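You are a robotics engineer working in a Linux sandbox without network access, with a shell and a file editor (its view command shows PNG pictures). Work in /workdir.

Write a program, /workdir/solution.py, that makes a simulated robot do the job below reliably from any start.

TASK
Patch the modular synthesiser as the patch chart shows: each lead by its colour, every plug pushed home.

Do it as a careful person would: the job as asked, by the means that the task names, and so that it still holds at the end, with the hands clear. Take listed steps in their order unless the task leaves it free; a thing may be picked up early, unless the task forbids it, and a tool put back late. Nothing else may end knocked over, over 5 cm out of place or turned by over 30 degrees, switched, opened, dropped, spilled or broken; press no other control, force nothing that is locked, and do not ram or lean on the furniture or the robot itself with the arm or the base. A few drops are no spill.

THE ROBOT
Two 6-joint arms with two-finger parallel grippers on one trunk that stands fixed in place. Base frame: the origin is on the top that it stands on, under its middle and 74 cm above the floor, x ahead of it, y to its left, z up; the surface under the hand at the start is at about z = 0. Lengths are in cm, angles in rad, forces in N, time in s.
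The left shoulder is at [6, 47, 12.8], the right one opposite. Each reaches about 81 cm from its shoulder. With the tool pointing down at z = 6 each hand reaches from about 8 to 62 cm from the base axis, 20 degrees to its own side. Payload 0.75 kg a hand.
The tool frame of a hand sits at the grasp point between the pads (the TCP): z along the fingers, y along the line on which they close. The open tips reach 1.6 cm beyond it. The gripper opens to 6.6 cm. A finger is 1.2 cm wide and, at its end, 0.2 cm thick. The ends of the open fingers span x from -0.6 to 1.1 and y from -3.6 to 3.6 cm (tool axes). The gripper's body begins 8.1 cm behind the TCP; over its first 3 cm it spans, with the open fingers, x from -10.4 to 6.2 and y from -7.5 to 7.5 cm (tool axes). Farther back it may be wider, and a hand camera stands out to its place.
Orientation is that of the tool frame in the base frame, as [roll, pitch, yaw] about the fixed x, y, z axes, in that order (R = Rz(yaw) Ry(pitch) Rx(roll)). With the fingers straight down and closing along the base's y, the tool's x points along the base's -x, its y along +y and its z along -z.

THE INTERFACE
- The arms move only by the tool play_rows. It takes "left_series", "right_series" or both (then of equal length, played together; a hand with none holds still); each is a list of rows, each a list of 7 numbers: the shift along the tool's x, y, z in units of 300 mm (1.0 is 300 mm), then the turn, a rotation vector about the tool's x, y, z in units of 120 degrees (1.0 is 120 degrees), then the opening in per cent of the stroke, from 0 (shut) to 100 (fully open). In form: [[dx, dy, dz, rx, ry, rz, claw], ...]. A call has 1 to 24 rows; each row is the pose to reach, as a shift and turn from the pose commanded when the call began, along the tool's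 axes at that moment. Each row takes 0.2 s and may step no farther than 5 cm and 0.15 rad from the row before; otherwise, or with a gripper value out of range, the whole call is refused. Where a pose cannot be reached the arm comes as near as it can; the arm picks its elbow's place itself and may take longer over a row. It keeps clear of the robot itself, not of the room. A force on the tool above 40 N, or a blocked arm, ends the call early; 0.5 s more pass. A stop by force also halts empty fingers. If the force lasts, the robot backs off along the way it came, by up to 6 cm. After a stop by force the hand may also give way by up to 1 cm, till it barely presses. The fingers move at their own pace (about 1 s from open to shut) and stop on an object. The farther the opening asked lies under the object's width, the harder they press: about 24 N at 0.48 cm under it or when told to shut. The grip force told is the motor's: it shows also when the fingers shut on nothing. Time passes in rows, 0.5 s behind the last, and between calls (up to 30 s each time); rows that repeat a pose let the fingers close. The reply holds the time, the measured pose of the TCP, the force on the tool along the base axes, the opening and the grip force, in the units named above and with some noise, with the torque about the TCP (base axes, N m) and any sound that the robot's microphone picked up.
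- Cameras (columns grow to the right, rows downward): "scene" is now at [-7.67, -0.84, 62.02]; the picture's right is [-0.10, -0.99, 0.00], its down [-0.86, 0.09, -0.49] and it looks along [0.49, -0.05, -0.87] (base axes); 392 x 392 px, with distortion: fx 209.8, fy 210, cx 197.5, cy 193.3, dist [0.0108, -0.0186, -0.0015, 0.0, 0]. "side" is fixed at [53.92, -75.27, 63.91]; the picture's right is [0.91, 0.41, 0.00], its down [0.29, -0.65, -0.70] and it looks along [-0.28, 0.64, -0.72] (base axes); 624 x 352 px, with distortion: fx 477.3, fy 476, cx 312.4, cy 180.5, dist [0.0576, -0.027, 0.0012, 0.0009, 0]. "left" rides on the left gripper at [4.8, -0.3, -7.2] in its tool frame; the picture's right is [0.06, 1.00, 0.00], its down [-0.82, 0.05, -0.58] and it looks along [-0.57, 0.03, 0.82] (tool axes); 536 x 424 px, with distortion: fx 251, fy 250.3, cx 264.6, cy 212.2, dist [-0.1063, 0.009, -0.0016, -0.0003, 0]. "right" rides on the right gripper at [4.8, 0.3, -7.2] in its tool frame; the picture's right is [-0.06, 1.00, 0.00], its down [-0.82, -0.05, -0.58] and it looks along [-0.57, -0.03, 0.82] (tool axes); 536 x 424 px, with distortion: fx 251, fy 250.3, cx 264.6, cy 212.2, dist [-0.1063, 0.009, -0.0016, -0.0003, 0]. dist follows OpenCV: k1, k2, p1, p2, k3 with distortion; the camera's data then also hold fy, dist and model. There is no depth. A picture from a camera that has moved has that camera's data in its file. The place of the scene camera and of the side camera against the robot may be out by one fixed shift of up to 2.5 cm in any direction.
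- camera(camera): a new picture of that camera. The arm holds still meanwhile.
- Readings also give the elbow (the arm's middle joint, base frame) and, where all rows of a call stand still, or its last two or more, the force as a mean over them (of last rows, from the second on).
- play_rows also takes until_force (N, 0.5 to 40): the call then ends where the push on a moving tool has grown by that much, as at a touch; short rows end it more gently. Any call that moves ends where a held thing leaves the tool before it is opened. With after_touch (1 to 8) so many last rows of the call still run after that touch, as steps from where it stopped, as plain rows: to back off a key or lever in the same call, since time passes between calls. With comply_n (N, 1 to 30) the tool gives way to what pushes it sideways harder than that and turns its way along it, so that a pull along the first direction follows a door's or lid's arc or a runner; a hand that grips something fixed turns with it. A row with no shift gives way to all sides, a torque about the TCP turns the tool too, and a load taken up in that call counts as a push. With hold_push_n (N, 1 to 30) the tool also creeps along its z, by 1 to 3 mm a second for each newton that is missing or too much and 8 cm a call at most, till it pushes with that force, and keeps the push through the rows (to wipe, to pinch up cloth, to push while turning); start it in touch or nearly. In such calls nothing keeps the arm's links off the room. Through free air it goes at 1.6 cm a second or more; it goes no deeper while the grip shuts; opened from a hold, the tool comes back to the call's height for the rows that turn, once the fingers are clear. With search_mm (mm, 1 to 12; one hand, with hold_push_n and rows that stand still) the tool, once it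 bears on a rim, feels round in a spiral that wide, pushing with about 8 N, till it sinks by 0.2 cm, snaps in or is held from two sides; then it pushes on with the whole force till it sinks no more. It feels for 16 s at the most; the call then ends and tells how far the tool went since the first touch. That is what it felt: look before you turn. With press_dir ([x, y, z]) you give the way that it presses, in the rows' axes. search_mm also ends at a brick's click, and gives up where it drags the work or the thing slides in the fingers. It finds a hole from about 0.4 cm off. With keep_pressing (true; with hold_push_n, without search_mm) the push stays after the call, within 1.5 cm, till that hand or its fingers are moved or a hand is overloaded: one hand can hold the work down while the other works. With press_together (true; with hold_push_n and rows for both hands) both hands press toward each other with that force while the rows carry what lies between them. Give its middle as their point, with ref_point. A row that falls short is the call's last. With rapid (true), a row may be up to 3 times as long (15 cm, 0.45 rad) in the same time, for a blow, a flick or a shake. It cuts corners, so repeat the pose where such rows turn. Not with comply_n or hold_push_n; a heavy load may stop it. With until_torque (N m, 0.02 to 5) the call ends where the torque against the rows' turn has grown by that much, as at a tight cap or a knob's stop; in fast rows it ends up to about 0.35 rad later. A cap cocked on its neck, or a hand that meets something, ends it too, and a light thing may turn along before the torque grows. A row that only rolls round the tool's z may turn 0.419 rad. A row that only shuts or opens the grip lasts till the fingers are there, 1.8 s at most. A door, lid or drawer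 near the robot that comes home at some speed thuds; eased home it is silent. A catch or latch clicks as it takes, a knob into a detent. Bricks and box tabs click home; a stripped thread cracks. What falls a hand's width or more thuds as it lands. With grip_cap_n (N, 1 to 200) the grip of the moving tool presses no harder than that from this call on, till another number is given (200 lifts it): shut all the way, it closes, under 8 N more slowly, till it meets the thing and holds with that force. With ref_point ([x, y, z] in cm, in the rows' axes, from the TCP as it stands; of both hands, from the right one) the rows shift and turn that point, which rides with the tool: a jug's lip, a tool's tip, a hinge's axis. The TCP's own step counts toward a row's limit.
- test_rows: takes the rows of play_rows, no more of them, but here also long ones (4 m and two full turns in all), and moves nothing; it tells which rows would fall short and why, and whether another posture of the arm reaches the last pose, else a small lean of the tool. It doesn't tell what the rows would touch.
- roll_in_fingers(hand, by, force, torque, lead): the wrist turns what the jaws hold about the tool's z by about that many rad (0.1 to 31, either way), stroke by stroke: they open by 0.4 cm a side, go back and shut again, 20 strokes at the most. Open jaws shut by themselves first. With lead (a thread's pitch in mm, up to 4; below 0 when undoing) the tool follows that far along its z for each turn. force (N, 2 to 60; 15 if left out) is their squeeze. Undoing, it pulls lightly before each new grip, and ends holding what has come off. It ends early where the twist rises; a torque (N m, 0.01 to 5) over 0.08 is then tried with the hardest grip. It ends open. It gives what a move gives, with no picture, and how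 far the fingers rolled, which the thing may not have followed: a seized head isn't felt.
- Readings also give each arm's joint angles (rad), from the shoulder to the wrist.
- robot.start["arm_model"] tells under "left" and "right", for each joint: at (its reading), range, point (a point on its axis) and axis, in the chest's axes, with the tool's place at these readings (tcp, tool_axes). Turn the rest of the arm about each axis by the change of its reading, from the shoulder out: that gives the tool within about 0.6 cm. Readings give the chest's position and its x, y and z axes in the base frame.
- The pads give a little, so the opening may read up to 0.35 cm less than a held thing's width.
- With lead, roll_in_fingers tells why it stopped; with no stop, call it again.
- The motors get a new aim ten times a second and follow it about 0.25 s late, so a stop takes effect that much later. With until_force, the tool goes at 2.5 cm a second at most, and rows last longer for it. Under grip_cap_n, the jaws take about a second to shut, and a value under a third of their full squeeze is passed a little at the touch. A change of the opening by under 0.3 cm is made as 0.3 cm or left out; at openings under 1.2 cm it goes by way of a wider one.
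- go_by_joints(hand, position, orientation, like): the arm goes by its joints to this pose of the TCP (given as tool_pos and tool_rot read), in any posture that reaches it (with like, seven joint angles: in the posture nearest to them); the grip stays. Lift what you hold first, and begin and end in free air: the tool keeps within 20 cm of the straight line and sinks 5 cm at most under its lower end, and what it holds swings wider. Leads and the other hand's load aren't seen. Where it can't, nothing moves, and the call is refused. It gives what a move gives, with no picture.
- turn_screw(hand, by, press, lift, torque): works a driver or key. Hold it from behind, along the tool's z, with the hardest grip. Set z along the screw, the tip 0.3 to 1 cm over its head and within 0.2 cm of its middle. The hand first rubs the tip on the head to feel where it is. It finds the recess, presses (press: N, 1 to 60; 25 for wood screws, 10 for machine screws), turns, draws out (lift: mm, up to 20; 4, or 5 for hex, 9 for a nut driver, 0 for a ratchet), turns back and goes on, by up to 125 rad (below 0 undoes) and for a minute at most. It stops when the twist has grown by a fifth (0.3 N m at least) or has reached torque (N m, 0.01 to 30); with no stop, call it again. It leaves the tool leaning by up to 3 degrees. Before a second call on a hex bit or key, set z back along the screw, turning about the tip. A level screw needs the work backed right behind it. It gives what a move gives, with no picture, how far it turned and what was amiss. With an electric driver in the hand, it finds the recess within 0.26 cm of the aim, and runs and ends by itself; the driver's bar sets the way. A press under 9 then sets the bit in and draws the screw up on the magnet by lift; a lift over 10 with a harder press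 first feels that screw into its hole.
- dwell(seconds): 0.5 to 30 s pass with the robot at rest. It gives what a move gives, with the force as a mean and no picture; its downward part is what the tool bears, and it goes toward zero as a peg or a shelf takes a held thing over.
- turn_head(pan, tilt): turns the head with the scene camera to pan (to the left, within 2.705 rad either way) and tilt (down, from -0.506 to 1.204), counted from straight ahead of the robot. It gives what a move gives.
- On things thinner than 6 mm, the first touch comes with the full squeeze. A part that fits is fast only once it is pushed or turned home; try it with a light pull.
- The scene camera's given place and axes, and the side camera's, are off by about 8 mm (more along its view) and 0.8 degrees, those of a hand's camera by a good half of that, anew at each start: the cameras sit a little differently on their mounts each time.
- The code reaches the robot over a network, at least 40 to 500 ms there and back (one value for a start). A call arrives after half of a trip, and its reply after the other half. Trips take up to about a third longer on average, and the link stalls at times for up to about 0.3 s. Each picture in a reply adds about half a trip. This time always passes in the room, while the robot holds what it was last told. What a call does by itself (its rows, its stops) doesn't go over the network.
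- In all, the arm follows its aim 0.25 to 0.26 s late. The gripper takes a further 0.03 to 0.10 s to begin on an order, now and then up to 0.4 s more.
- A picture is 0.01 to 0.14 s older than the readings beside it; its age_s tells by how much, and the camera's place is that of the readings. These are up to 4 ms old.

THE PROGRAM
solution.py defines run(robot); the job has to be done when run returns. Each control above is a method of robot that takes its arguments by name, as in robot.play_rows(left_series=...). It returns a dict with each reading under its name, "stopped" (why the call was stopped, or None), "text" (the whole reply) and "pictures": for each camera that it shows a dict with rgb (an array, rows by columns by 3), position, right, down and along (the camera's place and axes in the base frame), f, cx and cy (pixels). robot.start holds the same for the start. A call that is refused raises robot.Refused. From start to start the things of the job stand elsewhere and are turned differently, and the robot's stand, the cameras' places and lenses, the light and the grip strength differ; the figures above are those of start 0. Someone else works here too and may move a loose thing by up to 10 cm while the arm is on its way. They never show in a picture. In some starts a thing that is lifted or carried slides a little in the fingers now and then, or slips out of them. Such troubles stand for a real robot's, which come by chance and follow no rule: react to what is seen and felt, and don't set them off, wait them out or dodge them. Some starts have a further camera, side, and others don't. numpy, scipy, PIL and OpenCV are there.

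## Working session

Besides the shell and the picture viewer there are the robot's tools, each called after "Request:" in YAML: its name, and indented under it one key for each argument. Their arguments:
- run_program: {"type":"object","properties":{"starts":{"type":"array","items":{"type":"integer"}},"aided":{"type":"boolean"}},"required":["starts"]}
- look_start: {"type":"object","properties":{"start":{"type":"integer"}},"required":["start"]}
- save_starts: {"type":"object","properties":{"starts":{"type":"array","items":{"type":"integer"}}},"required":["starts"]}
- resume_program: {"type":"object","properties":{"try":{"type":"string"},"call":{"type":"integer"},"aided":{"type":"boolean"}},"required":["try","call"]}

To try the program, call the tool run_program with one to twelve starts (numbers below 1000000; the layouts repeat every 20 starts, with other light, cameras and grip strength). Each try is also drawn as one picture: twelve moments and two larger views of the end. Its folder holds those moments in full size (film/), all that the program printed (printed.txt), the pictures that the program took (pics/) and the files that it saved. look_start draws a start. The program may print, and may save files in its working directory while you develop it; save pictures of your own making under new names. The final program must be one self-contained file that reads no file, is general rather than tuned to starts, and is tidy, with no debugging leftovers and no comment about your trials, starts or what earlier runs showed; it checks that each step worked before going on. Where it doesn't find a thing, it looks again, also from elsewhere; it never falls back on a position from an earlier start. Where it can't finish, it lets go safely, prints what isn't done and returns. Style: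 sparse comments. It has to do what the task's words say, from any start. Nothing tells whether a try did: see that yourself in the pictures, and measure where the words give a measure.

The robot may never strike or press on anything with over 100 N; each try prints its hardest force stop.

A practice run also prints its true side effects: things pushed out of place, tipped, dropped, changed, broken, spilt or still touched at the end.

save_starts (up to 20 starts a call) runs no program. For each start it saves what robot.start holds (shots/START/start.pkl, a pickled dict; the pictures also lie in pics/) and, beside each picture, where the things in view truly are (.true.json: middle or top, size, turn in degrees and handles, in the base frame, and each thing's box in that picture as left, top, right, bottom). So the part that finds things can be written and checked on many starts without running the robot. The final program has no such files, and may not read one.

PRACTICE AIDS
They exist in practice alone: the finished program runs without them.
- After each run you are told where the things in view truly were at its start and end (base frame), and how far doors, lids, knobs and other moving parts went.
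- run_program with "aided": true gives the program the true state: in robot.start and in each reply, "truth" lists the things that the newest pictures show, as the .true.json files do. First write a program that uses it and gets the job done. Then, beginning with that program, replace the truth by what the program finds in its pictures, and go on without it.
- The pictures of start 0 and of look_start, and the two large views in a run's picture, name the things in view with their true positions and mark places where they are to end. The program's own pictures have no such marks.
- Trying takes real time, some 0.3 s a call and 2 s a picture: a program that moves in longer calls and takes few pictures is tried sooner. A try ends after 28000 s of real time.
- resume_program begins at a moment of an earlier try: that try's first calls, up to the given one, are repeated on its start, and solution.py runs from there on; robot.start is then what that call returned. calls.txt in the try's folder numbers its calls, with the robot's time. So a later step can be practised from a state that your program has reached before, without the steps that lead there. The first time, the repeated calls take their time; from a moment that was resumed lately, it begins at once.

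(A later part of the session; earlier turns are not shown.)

```bash
cd /workdir && cat s0_math.py s3_arm.py s4_room.py
```

```text
"""Patches the modular synthesiser as its chart shows.

One hand lifts a lead by a plug, each hand takes a plug as it hangs tip down, and the
two hand cameras guide the plugs into their jacks.  Lengths in cm; headings in degrees.
"""
from itertools import product

import cv2
import numpy as np
from scipy.spatial.transform import Rotation

UP = np.array([0.0, 0.0, 1.0])


class Setback(Exception):
    """A step did not work."""


class DeadEnd(Setback):
    """A step did not work, and is not worth repeating now."""


def unit(v):
    return v / (np.linalg.norm(v, axis=-1, keepdims=True) + 1e-12)


def turn(rotvec):
    return Rotation.from_rotvec(rotvec).as_matrix()


def turn_of(R):
    return Rotation.from_matrix(R).as_rotvec()


def turn_onto(a, b):
    w = np.cross(a, b)
    return turn(unit(w) * np.arctan2(np.linalg.norm(w), a @ b))


def yawed(degrees):
    return turn(np.radians(degrees)[..., None] * UP)


def toward(heading):
    return yawed(heading)[..., 0]


def heading_of(v):
    return np.degrees(np.arctan2(v[1], v[0]))


def degrees_between(a, b):
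    return np.degrees(np.arccos(np.clip(unit(a) @ unit(b), -1, 1)))


def tool_axes(heading, lean):
    """Fingers leaning from straight down toward the heading, the camera behind them."""
    h, t = toward(heading), np.radians(lean)
    z, x = np.sin(t) * h - np.cos(t) * UP, -np.cos(t) * h - np.sin(t) * UP
    return np.c_[x, np.cross(z, x), z]


class Pose:
    def __init__(self, p, R):
        self.p, self.R = np.array(p, float), np.array(R, float)

    def __matmul__(self, other):
        if isinstance(other, Pose):
            return Pose(self @ other.p, self.R @ other.R)
        return np.asarray(other) @ self.R.T + self.p

    def inv(self):
        return Pose(-self.R.T @ self.p, self.R.T)

    def moved(self, shift):
        return Pose(self.p + shift, self.R)

    def gap(self, other):
        return np.linalg.norm(other.p - self.p), np.linalg.norm(turn_of(self.R.T @ other.R))




# ---------------------------------------------------------------- arms

STROKE = 6.6
DEADBAND = np.array([3, 10, 10, 4, 4, 4]) * 1e-3
STIFFNESS = np.array([150, 270, 450, 60, 60, 30]) * 100.0


class Chain:
    """Kinematics of one arm, with the wrist bent down and the upper arm never leaning far back, toward a wall."""

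    def __init__(self, start, side):
        model = start['arm_model'][side]
        chest = Pose(start['chest position'], np.transpose(start['chest axes']))
        self.used = [i for i, (low, high) in enumerate(model['range']) if high > low]
        self.zero = np.array(model['at'])[self.used]
        self.points = chest @ np.array(model['point'])[self.used]
        self.axes = unit(np.array(model['axis'])[self.used] @ chest.R.T)
        self.tool = chest @ Pose(model['tcp'], Rotation.from_matrix(np.transpose(model['tool_axes'])).as_matrix())
        self.low, self.high = np.array(model['range'])[self.used].T + [[0.07], [-0.07]]
        self.low[[1, 2, 4]] = -0.2, 0.25, 0.2

    def forward(self, q):
        frame, points, axes = Pose(np.zeros(3), np.eye(3)), [], []
        for point, axis, Q in zip(self.points, self.axes, turn(self.axes * (q - self.zero)[:, None])):
            points.append(frame @ point)
            axes.append(frame.R @ axis)
            frame = frame @ Pose(point - Q @ point, Q)
        tool = frame @ self.tool
        return tool, np.r_[np.cross(axes, tool.p - points).T, np.transpose(axes)]

    def pose(self, q):
        return self.forward(q)[0]

    def solve(self, goal, near):
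        for q in (near, self.zero):
            for _ in range(40):
                tool, J = self.forward(q)
                miss = np.r_[goal.p - tool.p, 20 * turn_of(goal.R @ tool.R.T)]
                if np.linalg.norm(miss) < 1e-3:
                    return q
                J[3:] *= 20
                step = np.linalg.solve(J.T @ J + 0.05 * np.eye(6), J.T @ miss)
                q = np.clip(q + step * min(1, 0.4 / np.abs(step).max()), self.low, self.high)
        return None

    def steer(self, q, place):
        """The angles with the first three changed to bring the tool near the place, and to its height above all."""
        weights = np.array([1, 1, 5])
        for _ in range(6):
            tool, J = self.forward(q)
            J, miss = J[:3, :3] * weights[:, None], (place - tool.p) * weights
            step = np.linalg.solve(J.T @ J + np.eye(3), J.T @ miss)
            kept = np.clip(q[:3] + step, self.low[:3], self.high[:3]) - q[:3]
            free = J * (np.abs(kept - step) < 1e-9)
            step = kept + np.linalg.solve(free.T @ free + np.eye(3), free.T @ (miss - J @ kept))
            q = np.clip(q + np.r_[step, 0, 0, 0], self.low, self.high)
        return q


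class Arm:
    def __init__(self, start, side):
        self.side, self.sign = side, 1 if side == 'left' else -1
        self.chain = Chain(start, side)
        self.foot = self.chain.points[1] * [1, 1, 0]
        self.read(start)
        self.aim, self.sag, self.opening = self.q, np.zeros(6), STROKE
        self.mount = self.tool.inv() @ Picture(start['pictures'][side]).pose
        self.eye, self.eye_quality = self.mount, 0.0
        self.plug = self.panel = self.panel_from = None
        self.upright = False

    @property
    def holds(self):
        return self.opening == 0 and self.width > 0.1

    def read(self, reply):
        axes = Rotation.from_euler('xyz', reply[self.side + '_tool_rot']).as_matrix()
        self.tool = Pose(reply[self.side + '_tool_pos'], axes)
        rough = np.array(reply[self.side + '_joint angles'])[self.chain.used]
        exact = self.chain.solve(self.tool, rough)
        self.q = exact if exact is not None and np.abs(exact - rough).max() < 0.05 else rough
        self.width, self.force = reply[self.side + '_width'], np.array(reply[self.side + '_force'])

    def bearing(self, place):
        return heading_of(place - self.foot)

    def reaches(self, goal):
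        return self.chain.solve(goal, self.q) is not None

    def first_reached(self, goals):
        return next(filter(self.reaches, goals), goals[0])

    def joints(self, goal, near=None):
        q = self.chain.solve(goal, self.q if near is None else near)
        if q is None:
            raise Setback(f'the {self.side} hand cannot reach {goal.p.round(1)}')
        return q

    def shifting(self, shift):
        """The change of the joints that shifts the tool by this much."""
        return np.linalg.solve(self.chain.forward(self.q)[1], np.r_[shift, 0, 0, 0])

    def pressing(self, force):
        """The change of the joints' aims that presses the tool straight down with this force."""
        return -force * self.chain.forward(self.q)[1][2] / STIFFNESS

    def rise(self):
        """A way up on which every joint turns through its play."""
        rise = self.shifting(1.5 * UP)
        return np.where(rise < -1e-4, -1, 1) * np.maximum(np.abs(rise), 4 * DEADBAND)

    def path(self, *goals):
        """Joint angles that take the tool through the goals, as nearly along straight lines as they can."""
        path, here = [self.q], self.tool
        for goal in goals:
            q = self.joints(goal, path[-1])
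            count = int(max(here.gap(goal)[0] / 3, np.abs(q - path[-1]).max() / 0.15)) + 2
            between = zip(np.linspace(path[-1], q, count)[1:-1], np.linspace(here.p, goal.p, count)[1:-1])
            path, here = path + [self.chain.steer(*point) for point in between] + [q], goal

    def aims(self, path):
        """The path with the lead that the joints need against their weight and friction."""
        way = path[-1] - path[-2]
        lead = np.where(np.abs(way) > 5e-4, self.sag + DEADBAND * np.sign(way), self.aim - self.q)
        return path + np.linspace(self.aim - self.q, lead, len(path))

    def progress(self, path, speed):
        """How many rows it takes to each point of the path."""
        poses = [self.chain.pose(q) for q in path]
        gaps = np.array([a.gap(b) for a, b in zip(poses, poses[1:])])
        return np.r_[0, np.cumsum((gaps / [speed, 0.135]).max(1) + 1e-6)]

    def spaced(self, path, speed, shares):
        rows = self.progress(path, speed)
        return np.transpose([np.interp(shares * rows[-1], rows, column) for column in path.T])


class Rig:
    def __init__(self, robot):
        self.robot, self.snaps = robot, 0
        self.left, self.right = self.arms = Arm(robot.start, 'left'), Arm(robot.start, 'right')
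        self.gains = {name: Picture(robot.start['pictures'][name]).white_balance() for name in ('left', 'right', 'scene')}

    def other(self, arm):
        return self.right if arm is self.left else self.left

    def read(self, reply):
        for arm in self.arms:
            arm.read(reply)
        self.listen(reply)

    def listen(self, reply):
        self.snaps += any(line.startswith('heard') and 'snap' in line for line in reply.get('text', '').splitlines())

    def play(self, aims, **options):
        """Sends rows of joint aims, as many for each arm."""
        for first in range(0, len(next(iter(aims.values()))), 24):
            series = {}
            for arm, rows in aims.items():
                back = arm.chain.pose(arm.aim).inv()
                steps = [back @ arm.chain.pose(q) for q in rows[first:first + 24]]
                series[arm.side + '_series'] = [
                    np.r_[s.p / 30, turn_of(s.R) / np.radians(120), 100 * arm.opening / STROKE].tolist() for s in steps]
            try:
                reply = self.robot.play_rows(**series, **options)
            except self.robot.Refused as refusal:
                raise Setback(f'a move was refused: {refusal}')
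            self.read(reply)
            cut_short = reply['stopped'] or 'out of reach' in reply['text']
            for arm, rows in aims.items():
                arm.aim = arm.q if cut_short else rows[:first + 24][-1]
            trace_play(self, aims, reply)  #dev
            if reply['stopped'] and 'until_force' in options:
                return
            if cut_short:
                raise Setback(f"a move was cut short: {reply['stopped'] or 'out of reach'}")

    def follow(self, paths, speed=4.5, free=True, **options):
        """Eases the arms along their paths together, at no more than speed cm a row."""
        aims = {arm: arm.aims(path) for arm, path in paths.items()}
        t = np.linspace(0, 1, int(1.5 * max(arm.progress(rows, speed)[-1] for arm, rows in aims.items())) + 3)[1:]
        t = np.r_[t * t * (3 - 2 * t), 1]
        self.play({arm: arm.spaced(rows, speed, t) for arm, rows in aims.items()}, **options)
        for arm, path in paths.items() if free else ():
            arm.sag = np.clip(arm.sag + 0.6 * (path[-1] - arm.q), -0.04, 0.04)

    def follow_apart(self, paths, speed):
        """Moves the hands together, or one after the other where they would come too near."""
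        if len(paths) == 1 or all(arm.holds for arm in paths):
            return self.follow(paths, speed)
        a, b = paths
        A, B = ([arm.chain.pose(q) for q in arm.spaced(paths[arm], speed, np.linspace(0, 1, 12))] for arm in paths)
        orders = [([paths], zip(A, B)),
                  ([{a: paths[a]}, {b: paths[b]}], zip(A + A[-1:] * 12, B[:1] * 12 + B)),
                  ([{b: paths[b]}, {a: paths[a]}], zip(A[:1] * 12 + A, B + B[-1:] * 12))]
        for stage in max(orders, key=lambda order: min(3, *(hands_apart(*pair) for pair in order[1])))[0]:
            self.follow(stage, speed)

    def go(self, arm, *goals, **options):
        self.follow({arm: arm.path(*goals)}, **options)

    def move(self, goals, speed=3.5):
        self.follow_apart({arm: arm.path(goal) for arm, goal in goals.items()}, speed)

    def nudge(self, arm, change):
        self.play({arm: arm.aim + np.outer([0.5, 1], change)})

    def relax(self, arm):
        self.nudge(arm, arm.q + arm.sag - arm.aim)

    def stir(self, arm, radius):
        """Circles the aim sideways, as one wiggles a plug that sticks."""
        circle = radius * toward(np.arange(0, 421, 60)) * np.c_[[0.6, 1, 1, 1, 1, 1, 1, 0]]
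        self.play({arm: [arm.aim + arm.shifting(shift) for shift in circle]})

    def lower_onto(self, arm, goal):
        """Comes down with every joint turning one way only, so that friction lets each be corrected."""
        q, rise = arm.joints(goal), arm.rise()
        aims = q + arm.sag - DEADBAND * np.sign(rise) + np.outer([1.1, 0.9, 0.7, 0.5], rise)
        self.play({arm: np.r_[np.linspace(arm.aim, aims[0], int(np.abs(aims[0] - arm.aim).max() / 0.04) + 3)[1:], aims]})
        for k in (0.25, 0):
            self.nudge(arm, q + k * rise - arm.q)
        note('lowered', arm.tool.p - goal.p)  #dev

    def grip(self, arm, opening):
        arm.opening = opening
        self.play({arm: [arm.aim] * 3})

    def wait(self, seconds):
        self.read(self.robot.dwell(seconds=seconds))

    def picture(self, camera):
        reply = self.robot.camera(camera=camera)
        self.listen(reply)
        return Picture(reply['pictures'][camera], self.gains[camera])

    def look(self, arm):
        pic = self.picture(arm.side)
        pic.tool = pic.pose @ arm.mount.inv()
        pic.pose = pic.tool @ arm.eye
        trace_look(self, arm, pic)  #dev
        return pic


# ---------------------------------------------------------------- where things stand

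HAND_BOXES = np.array([[[-0.3, -1.7, -1.5], [1.1, 1.7, 1.6]], [[-0.7, -2.7, -5], [1.4, 2.7, -1.5]],
                       [[-3, -4.5, -6.2], [3, 4.5, -5]], [[-3, -7.5, -9], [3, 7.5, -6.2]],
                       [[3, -2.1, -10], [6.2, 2.1, -7.5]], [[-10.4, -2.2, -12], [-3, 2.2, -9.3]],
                       [[-3.5, -3.5, -20], [3.5, 3.5, -9]]])
HAND = np.concatenate([np.stack(np.meshgrid(*np.linspace(low, high, 3).T), -1).reshape(-1, 3) for low, high in HAND_BOXES])
HALF_CASE = np.array([16.5, 7.2])
MAST = np.array([[min(-0.18 * (z - 12), 0), 0, z] for z in range(4, 50, 4)])


def box_distance(points, low, high):
    outside = np.maximum(low - points, points - high)
    return (np.linalg.norm(np.maximum(outside, 0), axis=-1) + np.minimum(outside.max(-1), 0)).min()


def hand_distance(tool, points):
    return box_distance((tool.inv() @ points)[:, None], HAND_BOXES[:, 0], HAND_BOXES[:, 1])


def hands_apart(a, b):
    return min(hand_distance(a, b @ HAND), hand_distance(b, a @ HAND))


def level(pose):
    return Pose(np.r_[pose.p[:2], PANEL_HEIGHT], yawed(heading_of(pose.R[:, 0])))


class Room:
    """The synthesiser and the chart in the base frame; the plugs that stand in jacks, and those of them that are home."""

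    def __init__(self):
        self.synth = self.chart = None
        self.scene_shift = np.zeros(3)
        self.plugs, self.home = {}, set()

    def ahead(self):
        return heading_of(self.synth.R[:, 1])

    def locate_synth(self, pic, swing=0.015):
        rough = PANEL.search(pic, np.arange(10, 60), np.arange(-25, 26), PANEL_HEIGHT, np.arange(-150, -29, 4))
        eye, met, share = PANEL.fit(pic, rough.inv() @ pic.pose, 1.2, swing, np.linalg.norm(rough.p - pic.pose.p))
        note('synth', met, share, (pic.pose @ eye.inv()).p)  #dev
        if met < 80 or share < (0.7 if self.plugs else 0.5):
            return None
        self.synth = level(pic.pose @ eye.inv())
        return pic.pose @ eye.inv()

    def locate_chart(self, scene):
        rough = CHART.search(scene, np.arange(33, 70, 1.5), np.arange(-33, 33, 1.5), 0, np.arange(-130, -49, 5), SHEET_TILT)
        eye, met, share = CHART.fit(scene, rough.inv() @ scene.pose, 1.5, 0.05, 75)
        note('chart', met, share, (scene.pose @ eye.inv()).p)  #dev
        if met > 200 and share > 0.5:
            self.chart = scene.pose @ eye.inv()

    def align_scene(self, seen, pics):
        """Takes the scene camera's fixed shift from where the hand cameras see the synthesiser."""
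        places = []
        for pic in pics:
            eye, met, share = PANEL.fit(pic, self.synth.inv() @ pic.pose, 1.6, 0.045, 25)
            if met > 150 and share > 0.5:
                places.append(pic.pose.p - self.synth.R @ eye.p)
        if places:
            self.synth = level(Pose(np.mean(places, 0), self.synth.R))
            self.scene_shift = self.scene_shift + self.synth.p - seen.p
        note('aligned', places, self.scene_shift)  #dev
        return bool(places)

    def footprint_gap(self, point):
        return box_distance((self.synth.inv() @ point)[:2], -HALF_CASE, HALF_CASE)

    def floor_at(self, point):
        """The height of the synthesiser's panel or of the table, whichever lies under the point."""
        return PANEL_HEIGHT * (self.footprint_gap(point) < 0)

    def resting_point(self, pic, px):
        on_panel = pic.on_level(px, pic.pose, PANEL_HEIGHT + RADIUS)
        return on_panel if self.floor_at(on_panel) else pic.on_level(px, pic.pose, RADIUS)

    def standing(self, heights, without=None, colours=HUES):
        """Points at these heights over the seated plugs."""
        jacks = [jack for jack, colour in self.plugs.items() if jack != without and colour in colours]
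        points = [jack_point(jack) + z * UP for jack in jacks for z in heights]
        return self.synth @ np.reshape(points or [0, 0, -99], (-1, 3))

    def cables(self):
        """Points along the seated plugs and the arches between them."""
        tops = [(3 * jack_point(a) + jack_point(b)) / 4 + 11 * UP for a in self.plugs for b in self.plugs
                if a != b and self.plugs[a] == self.plugs[b]]
        return np.r_[self.standing((3, 6, 9)), self.synth @ np.reshape(tops, (-1, 3))]

    def gaps(self, tool):
        """The hand's distances from the synthesiser, its knobs, the chart, the mast and the sides of the work space."""
        points = tool @ HAND
        low = points[points[:, 2] < 11]
        return np.array([box_distance(self.synth.inv() @ points, [*-HALF_CASE, -9], [*HALF_CASE, -0.6]),
                         box_distance(self.synth.inv() @ points, [-13.7, 2.3, -9], [13.7, 4.3, 1.4]),
                         box_distance(self.chart.inv() @ points, [-21, -9, -15], [21, 29.7, 0]),
                         min(hand_distance(tool, MAST[:2]) - 4.5, hand_distance(tool, MAST[2:]) - 2),
                         min(55 - np.abs(points[:, 1]).max(), 46 - np.abs(low[:, 1]).max(initial=0))])

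    def crowding(self, tool):
        gaps = np.r_[self.gaps(tool), hand_distance(tool, self.cables())]
        return (np.maximum(3 - gaps, 0) ** 2) @ [1, 1, 1, 1, 0.3, 0.5]
```

```bash
cd /workdir && sed -n 260,520p s5_job.py
```

```text
        self.travel({self.rig.other(arm): self.aside(self.rig.other(arm), arm.tool.p)})
        reach = np.clip(np.linalg.norm((arm.tool.p - arm.foot)[:2]), 39, 47)
        bearings = np.linspace(arm.bearing(arm.tool.p), arm.bearing(HANDOVER), 4)[:3]
        self.rig.go(arm, *[Pose(arm.foot + reach * toward(b) + 43.5 * UP, tool_axes(b, 35)) for b in bearings], speed=4)

    def put_down(self):
        """Lays what the hands hold on the table in front of the synthesiser."""
        rig = self.rig
        if all(arm.holds for arm in rig.arms):
            self.swap(rig.left)
        for arm in rig.arms:
            if arm.holds and arm.tool.p[2] > OVER_CABLES:
                self.travel({arm: self.high_pose(arm), rig.other(arm): self.parked(rig.other(arm))})
                R = tool_axes(-80 * arm.sign, 15)
                rig.go(arm, Pose([14, 4 * arm.sign, 20], R), Pose([14, 13 * arm.sign, 4], R), speed=2)
            if arm.holds:
                self.let_go(arm)

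    # ------------------------------------------------------------ from hand to hand

    def high_pose(self, arm):
        """The tool pose from which the lead's other plug hangs at the hand-over place."""
        angle, heading = grip_angle(arm), -100 * arm.sign
        above, lean = (np.interp(abs(angle), [LEAN, 90], span) for span in ([16.5, 20.5], [17, 32]))
        place = HANDOVER + above * UP - 5.7 * (angle > 0) * toward(heading)
        return arm.first_reached([Pose(place, tool_axes(heading, lean + more)) for more in (0, 5, 10, 15, 20)])

    def facing(self, arm, heading, lean, roll=0.33):
        """Tool axes for taking a hanging plug; rolled, so that the hand's bracket passes the cable."""
        return turn(roll * arm.sign * toward(-heading * arm.sign)) @ tool_axes(-heading * arm.sign, lean)

    def low_pose(self, R, plug, back=0.0):
        return Pose(plug @ [0, 0, -GRIP_FROM_FACE] - R @ PADS - back * unit(np.cross(R[:, 1], UP)), R)

    def hanging_plug(self, pic, colour, expected, nod):
        """The plug that hangs near the expected pose; nod is how far it may tip along the line of sight."""
        found = []
        distance = np.linalg.norm(middle_of(expected) - pic.pose.p)
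        for size in (0.36, 0.24):
            for spot in thick_spots(pic, colour, size * pic.data['f'] / distance)[:4]:
                sight, end = (pic.ray(px, pic.pose) for px in spot)
                middle, across = pic.pose.p + distance * sight, unit(np.cross(sight, end))
                axes = [unit(expected.R[:, 2] - across * (across @ expected.R[:, 2]))]
                axes += [turn(across * angle) @ sight for angle in (0.8, 1.6, 2.4, -0.8, -1.6, -2.4) if nod > 0.1]
                for axis in axes if np.linalg.norm(middle - middle_of(expected)) < 10 else ():
                    guess = Pose(middle + axis * BODY / 2, np.c_[across, np.cross(axis, across), axis])
                    plug, (share,) = fit_plug(colour, [(pic, pic.pose)], guess, [0.4, 2, 1], [0.1, nod])
                    mark_plug(pic, pic.pose, plug)  #dev
                    note('hanging', size, middle_of(plug), plug.R[:, 2], share, true_plugs(colour))  #dev
                    if share > 0.5 and abs(plug.R[:, 2] @ sight) < 0.85:
                        surprise = 0.04 * np.linalg.norm(plug.p - expected.p) - 0.1 * plug.R[:, 2] @ expected.R[:, 2]
                        found.append((surprise - share, plug))
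                    if share > 0.75 and axis is axes[0]:
                        break
            if found:
                return cheapest(found)

    def settled_plug(self, arm, colour, expected):
        """The hanging plug, if it is seen, once it has stopped swinging; and the picture of it."""
        plug = None
        for look in range(7):
            before, pic = plug, self.rig.look(arm)
            plug = self.hanging_plug(pic, colour, expected, 0.15)
            if look and (plug is before or plug and before and plug.gap(before)[0] < 0.3):
                break
            self.rig.wait(3 if look else 0.5)
        return plug, pic

    def spot_hanging(self, arm, colour):
        """The hanging plug's pose from two points of view, since one alone leaves its slant open."""
        rig, holder = self.rig, self.rig.other(arm)
        plug, planes = plug_at(HANDOVER, -UP), []
        for heading, lean, back, up in ((72, 26, 8.5, 3), (45, 55, 5, 0), (58, 40, 6, 3), (80, 20, 9, -1)):
            tool = self.low_pose(self.facing(arm, heading, lean), plug, back).moved(up * UP)
            if not arm.reaches(tool) or self.room.gaps(tool).min() < 1.5:
                continue
            self.travel({holder: self.high_pose(holder), arm: tool}, speed=3.5)
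            if not holder.holds:
                return None
            seen, pic = self.settled_plug(arm, colour, plug)
            if seen:
                plug = seen
                planes.append(unit(np.cross(plug.p - pic.pose.p, plug.R[:, 2])))
            if len(planes) == 2:
                axis = np.linalg.lstsq(np.r_[planes, 0.04 * np.eye(3)], np.r_[0, 0, 0.04 * plug.R[:, 2]], rcond=None)[0]
                return self.hanging_plug(pic, colour, plug_at(middle_of(plug), axis), 0.015)

    def taking_axes(self, arm, plug):
        holder, axis = self.rig.other(arm), plug.R[:, 2]
        options = []
        for heading in (55, 70, 85, 100, 40):
            for lean in range(35, 81, 3):
                for roll in (0.33, 0.48, 0.18, -0.33, -0.48):
                    R = self.facing(arm, heading, lean, roll)
                    x, y, z = axis @ R
                    cost = ((np.degrees(np.arctan2(x, z)) - LEAN) / 6) ** 2 + (y / 0.4) ** 4 + ((heading - 55) / 30) ** 2
                    if cost < 14:
                        cost += 7 * sum(np.linalg.norm(turn_of(old.T @ R)) < 0.45 for old in self.missed)
                        options.append((cost + (max(LEAN - lean, 0) / 5) ** 2 + (abs(roll) < 0.2) * 3 + (roll < 0) * 2, R))

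        def possible(R):
            tools = [self.low_pose(R, plug, back) for back in (0, 3)]
            return all(hands_apart(tool, holder.tool) > 2 and self.room.gaps(tool).min() > 2 and arm.reaches(tool)
                       for tool in tools)

        return cheapest(options, possible)

    def close_in(self, arm, colour, plug, R, short):
        """Brings the open pads round the hanging plug; returns its pose and the tool's axes."""
        rig, holder = self.rig, self.rig.other(arm)
        for look in range(3):
            goal = self.low_pose(R, plug, short)
            note('take', *arm.tool.gap(goal), hands_apart(goal, holder.tool))  #dev
            if hands_apart(goal, holder.tool) < 1 or not holder.holds:
                raise Setback('the hanging plug has got away')
            rig.go(arm, goal, speed=2)
            seen = self.hanging_plug(rig.look(arm), colour, plug, 0.015)
            if not seen and short > 2:
                raise Setback('the hanging plug has got away')
            plug = seen or plug
            if short > 2 or arm.tool.gap(self.low_pose(R, plug, short))[0] < 0.35:
                break
            # A plug that gives way is being pushed along by its cable: lean the hand back from it.
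            leaning = turn(-0.11 * R[:, 1]) @ R
            given = (self.low_pose(R, plug, short).p - goal.p) @ R[:, 2]
            if not look and given > 0.45 and arm.reaches(self.low_pose(leaning, plug, short)):
                note('leaning back')  #dev
                R = leaning
        return plug, R

    def take(self, arm, colour):
        """Takes the plug that hangs from the other hand."""
        rig, holder = self.rig, self.rig.other(arm)
        arm.opening = STROKE
        if holder.tool.p[2] < 33:
            self.lift(holder)
        plug = self.spot_hanging(arm, colour)
        R = plug and self.taking_axes(arm, plug)
        if R is None:
            raise Setback('no plug hangs where it can be taken')
        note('axes', heading_of(R[:, 2]), degrees_between(R[:, 2], -UP), plug.R[:, 2] @ R)  #dev
        wide = [self.low_pose(axes, plug, 9.5) for axes in (arm.tool.R, R)]
        wide = [tool for tool in wide if arm.reaches(tool) and self.room.gaps(tool).min() > 1.5]
        if wide and arm.tool.gap(wide[-1])[1] > 0.7:
            note('wide turn', len(wide))  #dev
            rig.go(arm, *wide, speed=3)
        self.missed.append(R)
        plug, R = self.close_in(arm, colour, plug, R, 3)
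        arm.opening = 3.2
        for short in (0.25, 0.7):
            plug, R = self.close_in(arm, colour, plug, R, short)
            rig.grip(arm, 0)
            arm.plug, arm.upright = between_pads(arm.tool.inv() @ plug), True
            note('taken', arm.width, arm.plug.p, grip_angle(arm))  #dev
            if arm.width > 0.7:
                self.missed.clear()
                return
            behind_pads = arm.width > 0.42
            rig.grip(arm, 3.2)
            if not behind_pads:
                break
        raise Setback('the hanging plug was missed')

    def abreast(self, arm, height):
        return Pose([HANDOVER[0], 7.5 * arm.sign, np.clip(height, 25, 36)], tool_axes(-55 * arm.sign, 33))

    def come_abreast(self):
        """The hands that hold a lead draw apart, and then come level."""
        self.rig.move({arm: self.abreast(arm, arm.tool.p[2]) for arm in self.rig.arms})
        self.rig.move({arm: self.abreast(arm, 28) for arm in self.rig.arms})

    def swap(self, arm):
        """The hand comes below the other one and lets its plug hang."""
        rig, holder = self.rig, self.rig.other(arm)
        goals = {arm: Pose(HANDOVER + [0, 2 * arm.sign, 2.5], tool_axes(-55 * arm.sign, 55)), holder: self.high_pose(holder)}
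        rig.move({hand: self.abreast(hand, hand.tool.p[2]) for hand in rig.arms})
        rig.move({hand: self.abreast(hand, goal.p[2]) for hand, goal in goals.items()})
        rig.move(goals)
        if holder.holds:
            rig.grip(arm, STROKE)

    # ------------------------------------------------------------ seeing the panel

    def register(self, arm, pic):
        """The camera's pose in the panel's frame; None if the panel is not made out."""
        synth = self.room.synth
        guesses = [(synth.moved(ahead * synth.R[:, 1]), 1.2, 0.05) for ahead in (0, -2, 2)]
        if arm.panel is not None:
            shift, angle = arm.panel_from.gap(pic.tool)
            doubt = min(0.15 + 0.05 * shift + angle, 1.0), min(0.012 + 0.05 * angle + 0.001 * shift, 0.04)
            guesses.insert(0, (arm.panel, *doubt))
        fits = []
        for panel, shift, swing in guesses:
            eye, met, share = PANEL.fit(pic, panel.inv() @ pic.pose, shift, swing)
            note('panel', arm.side, met, share, (pic.pose @ eye.inv()).p)  #dev
            if met > 70 and share > 0.42:
                fits.append((-met, eye))
                if share > 0.55:
                    break
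        eye = cheapest(fits)
        if eye is not None:
            mark(pic, pic.project(PANEL.P, eye))  #dev
            arm.panel, arm.panel_from = pic.pose @ eye.inv(), pic.tool
        return eye

    def view(self, arm):
        """A picture of the panel with the camera's pose in its frame, or None."""
        pic = self.rig.look(arm)
        eye = self.register(arm, pic)
        return eye and (pic, eye)

    def measure(self, arm, colour):
        """The held plug's pose in the panel's frame, and whether the other hand's camera has seen it too."""
        own = self.view(arm)
        if not own:
            raise Setback('the panel is not made out')
        views = [view for view in (own, self.view(self.rig.other(arm))) if view]
        tool = own[1] @ arm.eye.inv()
        fits = []
        for shift, swing in ((0.25, 0.1), (0.7, 0.2)):
            plug, shares = fit_plug(colour, views, tool @ arm.plug, shift, swing, floor=0.1)
            near, far = shares[0], sum(shares[1:])
            note('plug', shares, 'in hand', (tool.inv() @ plug).p, (tool.inv() @ plug).R[:, 2], 'face', plug.p, 'axis', plug.R[:2, 2], true_plugs(colour))  #dev
            if near > 0.2 and near + far > 0.45:
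                fits.append((-near - 2 * far, (plug, far > 0.2)))
            if near > 0.4 and far > 0.25:
                break
        if not fits:
            arm.upright = False
            raise Setback('the held plug is not made out')
        plug, watched = cheapest(fits)
        for pic, eye in views: mark_plug(pic, eye, plug)  #dev
        arm.plug = tool.inv() @ plug
        return plug, watched

    def proud_by(self, views, colour, jack):
        """How far the plug in the jack stands proud of the panel; None if no such plug is seen there."""
        views = [view for view in views if view]
        if not views:
            return None
        believed = plug_at(jack_point(jack) + UP * (BODY / 2 + 0.5 * (jack not in self.room.home)), -UP)
        plug, shares = fit_plug(colour, views, believed, [0.05, 0.05, 0.35], 0.03, floor=0.1)
        for view in views: mark_plug(*view, plug)  #dev
        note('proud', colour, jack, plug.p[2], np.array(shares))  #dev
        return plug.p[2] if max(shares) > 0.3 else None

    def overlook(self, arm, across, height):
        """A pose in front of the synthesiser from which the hand camera sees the jacks."""
        options = []
        for swing in (0, 15, 30, 45):
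            heading = self.room.ahead() - swing * arm.sign
            place = self.room.synth @ [across, -2, height] - 10.5 * toward(heading)
            options.append((swing, Pose(place, tool_axes(heading, 42))))
        return cheapest(options, lambda tool: arm.reaches(tool) and self.room.gaps(tool).min() > 3)

    def inspect(self):
        """Looks at every plug that was put in, and strikes off those that are not home."""
        rig, room = self.rig, self.room
        views, heights = [], dict.fromkeys(room.plugs)
        for arm in rig.arms:
            arm.opening = STROKE
```

```bash
cd /workdir && cat s1_vision.py s2_plug.py
```

```text
# ---------------------------------------------------------------- pictures

HUES = {'red': -6, 'yellow': -80, 'blue': 118, 'green': -136, 'purple': 51}
# How vivid a dark and a bright pixel must be to count as the colour.
VIVID = {'red': (0.2, 0.4), 'yellow': (0.56, 0.48), 'blue': (0.2, 0.34), 'green': (0.2, 0.4), 'purple': (0.2, 0.4)}


def sample(img, px, outside=np.nan):
    flat = np.clip(px, -99, 9999).reshape(-1, 2).astype('f4')
    n = len(flat)
    flat = np.r_[flat, np.zeros((-n % 1024, 2), 'f4')].reshape(-1, 1024, 2)
    out = cv2.remap(img, flat, None, cv2.INTER_LINEAR, borderMode=cv2.BORDER_CONSTANT, borderValue=(outside,) * 4)
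    return out.reshape((-1,) + img.shape[2:])[:n].reshape(px.shape[:-1] + img.shape[2:])


class Picture:
    def __init__(self, data, gains=1.0):
        self.data = data
        axes = np.c_[data['right'], data['down'], data['along']]
        self.pose = Pose(data['position'], Rotation.from_matrix(axes).as_matrix())
        self.rgb = cv2.GaussianBlur(data['rgb'].astype('f4'), (0, 0), 0.7)
        log = np.log(self.rgb * np.float32(gains) + 12)
        self.chroma = cv2.GaussianBlur(log[..., [0, 2]] - log[..., [1]], (0, 0), 0.6)
        self.vivid = np.linalg.norm(self.chroma, axis=2)
        self.grey = np.log(self.rgb.mean(2) + 25)
        self.plain = self.grey.copy()
        self.plain[cv2.dilate((self.vivid > 0.45).astype('u1'), np.ones((5, 5))) > 0] = np.nan
        self.masks = {}

    def pixels(self, X):
        """Pixels of points that are given in the camera's own frame."""
        d = self.data
        z = np.maximum(X[..., 2], 1e-3)
        x, y = X[..., 0] / z, X[..., 1] / z
        r2 = np.minimum(x * x + y * y, 3.0)
        k1, k2, p1, p2, k3 = d['dist']
        f = 1 + r2 * (k1 + r2 * (k2 + r2 * k3))
        return np.stack([(x * f + 2 * p1 * x * y + p2 * (r2 + 2 * x * x)) * d['f'] + d['cx'],
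                         (y * f + p1 * (r2 + 2 * y * y) + 2 * p2 * x * y) * d['fy'] + d['cy']], -1)

    def project(self, X, eye):
        return self.pixels((X - eye.p) @ eye.R)

    def ray(self, px, eye):
        d = self.data
        K = np.array([[d['f'], 0, d['cx']], [0, d['fy'], d['cy']], [0, 0, 1]])
        flat = cv2.undistortPoints(np.reshape(px, (1, 1, 2)).astype(float), K, np.array(d['dist'], float))
        return eye.R @ unit(np.r_[flat[0, 0], 1])

    def on_level(self, px, eye, height):
        ray = self.ray(px, eye)
        return eye.p + ray * (height - eye.p[2]) / min(ray[2], -0.05)

    def white_balance(self):
        """The gains that turn the table grey."""
        table = np.stack(np.meshgrid(np.arange(10, 42), np.arange(-40, 41), 0), -1).reshape(-1, 3)
        rgb = sample(self.rgb, self.project(table, self.pose)) + 1
        rgb = rgb[rgb[:, 1] > 0.6 * np.nanpercentile(rgb[:, 1], 75)]
        return np.median(rgb[:, [1]] / rgb, 0)

    def mask(self, colour):
        """How much each pixel looks like the colour, 0 to 1."""
        if colour not in self.masks:
            hue = np.degrees(np.arctan2(self.chroma[..., 1], self.chroma[..., 0]))
            off = np.abs((hue - HUES[colour] + 180) % 360 - 180)
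            need = np.interp(self.rgb.max(2), (0, 90), VIVID[colour])
            vivid = np.clip((self.vivid - need) / 0.2 + 0.5, 0, 1)
            self.masks[colour] = (vivid * np.clip((27 - off) / 10, 0, 1)).astype('f4')
        return self.masks[colour]

    def screened(self, colour):
        """How much each pixel looks like another lead, which may hide this one."""
        return cv2.dilate(np.max([self.mask(other) for other in HUES if other != colour], 0), np.ones((3, 3)))


def strongest(rise, steps):
    """Place and height of the peak in each row, with a slight liking for the middle."""
    i = np.clip(np.argmax(rise * (1 - 0.4 * (steps / steps[-1]) ** 2), 1), 1, len(steps) - 2)
    a, b, c = (rise[np.arange(len(i)), i + d] for d in (-1, 0, 1))
    return steps[i] + 0.5 * np.clip(0.5 * (c - a) / np.maximum(2 * b - a - c, 1e-6), -1, 1), b


def robust_step(J, off, weight, x, sigma, reach):
    d = np.zeros(len(x))
    for scale in (reach / 2, reach / 3, reach / 4, reach / 4):
        w = weight / (1 + ((off - J @ d) / scale) ** 2) ** 2
        d = np.linalg.solve(J.T @ (J * w[:, None]) + np.diag(sigma ** -2.0), J.T @ (w * off) - x / sigma ** 2)
    return d


def narrow_down(score, sigma, rounds, count):
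    """Cross-entropy search around zero; score(xs, k) rates the samples of round k."""
    rng = np.random.default_rng(0)
    x, cov = np.zeros(len(sigma)), np.diag(sigma ** 2)
    for k in range(rounds):
        xs = rng.multivariate_normal(x, cov, count * (1 if k else 3))
        best = xs[np.argsort(0.5 * ((xs / sigma) ** 2).sum(1) - score(xs, k))[:35]]
        x, cov = best[:12].mean(0), np.cov(best.T) * 1.3
    return x


# ---------------------------------------------------------------- rigid things, by their edges

class Outline:
    """Edge points, their normals toward the lighter side, their tangents and their room to both sides."""

    def __init__(self, rows):
        self.P, self.N, self.T, self.room = (np.array(c, float) for c in zip(*rows))

    @staticmethod
    def line(a, b, normal, room, step):
        a, b = np.array(a, float), np.array(b, float)
        n = max(2, int(np.linalg.norm(b - a) / step))
        return [(a + (b - a) * k, normal, unit(b - a), room) for k in (np.arange(n) + 0.5) / n]

    @staticmethod
    def circle(u, v, r, sign, room, n):
        return [(np.array([u, v, 0]) + r * d, -sign * d, np.cross(UP, d), room) for d in toward(np.arange(n) * 360 / n)]

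    def contrast(self, pic, seen, width, every=2):
        use = np.nonzero(self.room >= 0.3)[0][::every]
        step = self.N[use] * np.minimum(self.room[use], width)[:, None]
        d = sample(pic.plain, seen(self.P[use] + step)) - sample(pic.plain, seen(self.P[use] - step))
        return np.nansum(np.clip(d, -0.5, 0.5), -1)

    def search(self, pic, xs, ys, z, headings, tilt=np.eye(3)):
        """The best of a grid of standing places."""
        places = np.stack(np.meshgrid(xs, ys, z), -1).reshape(-1, 1, 3)
        turns = yawed(headings) @ tilt
        scores = [self.contrast(pic, lambda P: pic.project(P @ R.T + places, pic.pose), 1.2, 4) for R in turns]
        i, j = np.unravel_index(np.argmax(scores), np.shape(scores))
        return Pose(places[j, 0], turns[i])

    def fit(self, pic, eye, shift, swing, depth=10):
        """The camera's pose in the thing's frame, the count of edge points met, and their share."""
        pivot = eye @ [0, 0, depth]
        sigma = np.array([shift] * 3 + [swing] * 3)

        def pose(x):
            Q = turn(x[..., 3:])
            return pivot + x[..., :3] + Q @ (eye.p - pivot), Q @ eye.R

        def seen(x, P):
            p, R = pose(x)
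            return pic.pixels((P - p[..., None, :]) @ R)

        x = narrow_down(lambda xs, k: self.contrast(pic, lambda P: seen(xs, P), 1.2 * 0.6 ** k), sigma, 5, 600)
        for reach in (7, 5, 3, 2, 2, 1.5):
            px = seen(x, self.P)
            n = unit(seen(x, self.P + 0.02 * self.T) - px)[:, ::-1] * [1, -1]
            room = ((seen(x, self.P + self.N * self.room[:, None]) - px) * n).sum(1)
            n *= np.sign(room)[:, None]
            s = np.arange(-reach - 1, reach + 1.1, 0.5)
            profile = sample(pic.plain, px[:, None] + s[None, :, None] * n[:, None])
            rise = profile[:, 4:] - profile[:, :-4]
            shown = np.isfinite(rise).all(1) & (np.abs(room) > 1.2)
            off, height = strongest(np.nan_to_num(rise), s[2:-2])
            weight = shown * np.clip(height / 0.25, 0, 1) ** 2 * (height > 0.04)
            J = np.stack([((seen(x + e, self.P) - px) * n).sum(1) for e in np.eye(6) * 1e-4], 1) * 1e4
            d = robust_step(J, off, weight, x, sigma, reach)
            x = x + d
        met = int(((weight > 0.1) & (np.abs(off - J @ d) < 0.8)).sum())
        return Pose(*pose(x)), met, met / max(shown.sum(), 1)


MODULES, PITCH, JACK_ROWS, PANEL_HEIGHT = 6, 5.08, (0.1, -4.1), 5.0


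def jack_point(jack):
    return np.array([(jack[0] - 2.5) * PITCH, JACK_ROWS[jack[1]], 0.0])


def panel_outline():
    rows = []
    for i in range(MODULES):
        u, sign = (i - 2.5) * PITCH, (1 if i % 2 else -1)
        if i < MODULES - 1:
            rows += Outline.line([u + PITCH / 2, -6.3, 0], [u + PITCH / 2, 6.3, 0], [sign, 0, 0], 1.2, 0.4)
        for v in (-6.4, 6.4) if sign < 0 else ():
            rows += Outline.line([u - 1.9, v, 0], [u + 1.9, v, 0], [0, -np.sign(v), 0], 0.8, 0.25)
        for v in JACK_ROWS:
            rows += Outline.circle(u, v, 0.7, sign, 0.35, 20) + Outline.circle(u, v, 0.23, -1, 0.15, 8)
        rows += [(P + [0, 0, 0.15 * (sign > 0)], *rest) for P, *rest in Outline.circle(u, 3.2, 0.9, sign, 0.45, 24)[12:]]
        for du in (-2.1, 2.1):
            rows += Outline.circle(u + du, 6.03, 0.21, sign, 0.12, 6) + Outline.circle(u + du, -6.03, 0.21, sign, 0.12, 6)
    return Outline(rows)


SHEET = np.array([[-21, 0, 0], [21, 0, 0], [21, 29.7, 0], [-21, 29.7, 0]])
SHEET_TILT = turn([np.radians(59), 0, 0])


def on_chart(point):
    """Where the chart draws a point of the panel."""
    return 1.266 * np.array(point) + [0, 18.47, 0]


def chart_outline():
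    rows = []
    for a, b in zip(SHEET, np.roll(SHEET, -1, 0)):
        rows += Outline.line(a, b, np.cross(UP, unit(b - a)), 1.0, 0.8)
    for i in range(MODULES):
        u = (i - 2.5) * PITCH
        rows += Outline.circle(*on_chart([u, 3.2, 0])[:2], 1.1, 1 if i % 2 else -1, 0.6, 12)
        for side in (-1, 1) if i % 2 else ():
            edge = u + side * PITCH / 2
            rows += Outline.line(on_chart([edge, -6.2, 0]), on_chart([edge, 6.2, 0]), [side, 0, 0], 1.2, 0.5)
            rim = side * 6.35
            rows += Outline.line(on_chart([u - 2, rim, 0]), on_chart([u + 2, rim, 0]), [0, side, 0], 0.6, 0.4)
    return Outline(rows)


def finger_outline(width):
    rows = []
    for side in (-1, 1):
        front, back, up_back, ridge, up_ridge = (FINGER + [0, width / 2, 0]) * [1, side, 1]
        rows += Outline.line(front, back, [0, -side, 0.5], 0.6, 0.05)
        rows += Outline.line(back, up_back, [-1, -side, 0], 0.6, 0.12)
        rows += Outline.line(ridge, up_ridge, [1, 0, 1], 0.6, 0.1)
    return Outline(rows)


FINGER = np.array([[1.0, 0, 1.6], [-0.07, 0, 1.6], [-0.59, 0, -1.4], [1.04, 0.09, 1.25], [1.24, 1.37, -0.46]])
PANEL, CHART = panel_outline(), chart_outline()


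def read_chart(pic, eye):
    """The leads in the legend's order, each with its two jacks; None unless all five are plain to see."""
    dot = np.r_[np.zeros((1, 3)), 0.4 * toward(np.arange(0, 360, 45))]

    def colour_at(point):
        shares = {colour: sample(pic.mask(colour), pic.project(point + dot, eye), 0).mean() for colour in HUES}
        best = max(shares, key=shares.get)
        return best if shares[best] > 0.5 else None

    marks = {(i, row): colour_at(on_chart(jack_point((i, row)))) for i in range(MODULES) for row in (0, 1)}
    legend = [colour_at(np.array([-17.3, 8.8 - 1.84 * k, 0])) for k in range(len(HUES))]
    order = legend if set(legend) == set(HUES) else HUES
    patch = {colour: [jack for jack in marks if marks[jack] == colour] for colour in order}
    return patch if all(len(jacks) == 2 for jacks in patch.values()) else None


def lead_places(pic, colour, chart):
    """Places on the table where the picture shows thin things of the colour, the likeliest first."""
    mask = pic.mask(colour).copy()
    cv2.fillConvexPoly(mask, pic.project(chart @ SHEET, pic.pose).round().astype('i4'), 0)
    grid = np.stack(np.meshgrid(np.arange(-8, 72, 1 / 3), np.arange(-56, 56, 1 / 3), 0.5), -1)[:, :, 0]
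    top = sample(mask, pic.project(grid, pic.pose), 0)
    bulky = cv2.morphologyEx((top > 0.3).astype('u1'), cv2.MORPH_OPEN, np.ones((8, 8)))
    top[cv2.dilate(bulky, np.ones((13, 13))) > 0] *= 0.02
    heat = cv2.GaussianBlur(top, (0, 0), 5) * np.where(np.abs(grid[..., 1]) < 45, 1, 0.05)
    places = []
    while heat.max() > 0.008 and len(places) < 3:
        places.append(grid[np.unravel_index(heat.argmax(), heat.shape)])
        heat[np.linalg.norm(grid - places[-1], axis=2) < 9] = 0
    return places


# ---------------------------------------------------------------- plugs, by their silhouettes
# A plug's pose has its origin on the body's front face and its z toward the tip.

PIN, BODY, RELIEF, RADIUS = 1.4, 2.6, 1.0, 0.5
EDGE_BIAS = 0.45


def plug_profile():
    """Rows of height, radius, side, angle on the front rim (0 for flanks) and whether it is coloured."""
    rows = []
    for side in (-1, 1):
        rows += [(z, RADIUS, side, 0, 1) for z in np.linspace(-0.12, 0.1 - BODY, 14)]
        rows += [(-BODY - k * RELIEF, 0.41 - 0.15 * k, side, 0, 1) for k in np.linspace(0.15, 0.9, 5)]
        rows += [(z - BODY - RELIEF, 0.18, side, 0, 1) for z in (-0.2, -0.4)]
        rows += [(0, RADIUS, side, a, 1) for a in (0.5, 0.65, 0.8, 0.95)]
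        rows += [(z, 0.175, side, 0, 0) for z in np.linspace(0.3, 0.95, 5)]
    return np.array(rows).T


PLUG_Z, PLUG_R, PLUG_SIDE, PLUG_RIM, PLUG_DYED = plug_profile()


def plug_at(middle, axis):
    axis = unit(axis)
    side = unit(np.cross(axis, np.eye(3)[np.argmin(np.abs(axis))]))
    return Pose(middle + axis * BODY / 2, np.c_[side, np.cross(axis, side), axis])


def middle_of(plug):
    return plug @ [0, 0, -BODY / 2]


def silhouette(face, axis, eye):
    """Points of the outline as seen from the eye, and their outward normals."""
    face, axis = face[..., None, :], axis[..., None, :]
    ahead = ((eye.p - face) * axis).sum(-1)
    aside = eye.p - face - ahead[..., None] * axis
    graze = np.arccos(np.clip(PLUG_R / np.linalg.norm(aside, axis=-1), 0, 1))
    angle = (PLUG_SIDE * np.where(PLUG_RIM == 0, graze, np.where(ahead < 0, PLUG_RIM, np.pi - PLUG_RIM)))[..., None]
    radial = np.cos(angle) * unit(aside) + np.sin(angle) * np.cross(axis, unit(aside))
    return face + PLUG_Z[:, None] * axis + PLUG_R[:, None] * radial, np.where(PLUG_RIM[:, None] == 0, radial, axis)


def fit_plug(colour, views, guess, shift, swing, floor=None):
    """The plug's pose near the guess and, for each (picture, eye), the share of its outline that was met."""
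    sigma = np.r_[np.broadcast_to(shift, 3), np.broadcast_to(swing, 2)].astype(float)
    dyed = PLUG_DYED > 0
    views = [(pic, eye, np.dstack([pic.mask(colour), 1 - pic.screened(colour)])) for pic, eye in views]

    def place(x):
        axis = unit(guess.R[:, 2] + x[..., 3:] @ guess.R[:, :2].T)
        return middle_of(guess) + x[..., :3] @ guess.R.T + axis * BODY / 2, axis

    def contrast(xs, k):
        total, width = 0, max(0.5 * 0.65 ** k, 0.1)
        for pic, eye, layers in views:
            P, N = (a[:, dyed] for a in silhouette(*place(xs), eye))
            inner = sample(layers, pic.project(P - N * np.minimum(width, PLUG_R[dyed, None]), eye), 0)
            outer = sample(layers, pic.project(P + N * width, eye), 0)
            clear = np.minimum(inner, outer)[..., 1]
            total = total + ((inner - outer)[..., 0] * clear + 0.4 * (1 - clear)).sum(1)
        return total

    x = narrow_down(contrast, sigma, 6, 400)
    for reach in (4, 3, 2, 1.5, 1.5):
        parts, shown = [], []
        for pic, eye, layers in views:
            P, N = silhouette(*place(x), eye)
            px = pic.project(P, eye)
            n = unit(pic.project(P + 0.02 * N, eye) - px)
            s = np.arange(-reach - 1, reach + 1.1, 0.5)
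            line = px[:, None] + s[None, :, None] * n[:, None]
            tint, clear = np.moveaxis(sample(layers, line, 0), 2, 0)
            inside = np.maximum(tint[:, 0], sample(layers, pic.project(P - 0.3 * PLUG_R[:, None] * N, eye), 0)[:, 0])
            weight = dyed * np.clip(2 * (inside - tint[:, -1]) - 0.5, 0, 1)
            if reach > 2:
                off, _ = strongest(tint[:, :-4] - tint[:, 4:], s[2:-2])
            else:
                rgb = np.nan_to_num(sample(pic.rgb, line))
                off, height = strongest(np.linalg.norm(rgb[:, 4:] - rgb[:, :-4], axis=2), s[2:-2])
                weight = np.where(dyed, weight, 0.5 * (floor is None or P[:, 2] > floor)) * np.clip(height / 30, 0, 1)
            off = off + EDGE_BIAS
            nudged = [pic.project(silhouette(*place(x + e), eye)[0], eye) for e in np.eye(5) * 1e-4]
            J = np.stack([((other - px) * n).sum(1) for other in nudged], 1)
            parts.append((J * 1e4, off, weight * 2 * clear.min(1)))
            shown.append(max(clear.min(1)[dyed].mean(), 0.7))
        d = robust_step(*(np.concatenate(c) for c in zip(*parts)), x, sigma, reach + 1)
        x = x + d
    face, axis = place(x)
    shares = [((w > 0.3) & (np.abs(off - J @ d) < 1))[dyed].mean() / part for (J, off, w), part in zip(parts, shown)]
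    return Pose(face, turn_onto(guess.R[:, 2], axis) @ guess.R), shares


def thick_spots(pic, colour, radius):
    """Middles and ends, in pixels, of the colour's patches that hold a disc of this radius."""
    depth = cv2.distanceTransform((pic.mask(colour) > 0.5).astype('u1'), cv2.DIST_L2, 5)
    count, labels = cv2.connectedComponents((depth > radius).astype('u1'))
    spots = []
    for k in range(1, count):
        px = np.argwhere(labels == k)[:, ::-1].astype(float)
        if len(px) > 2 * radius:
            along = np.linalg.svd(px - px.mean(0), full_matrices=False)[2][0]
            spots.append((len(px), px.mean(0), px.mean(0) + along * radius))
    return [spot[1:] for spot in sorted(spots, key=lambda spot: -spot[0])]
```

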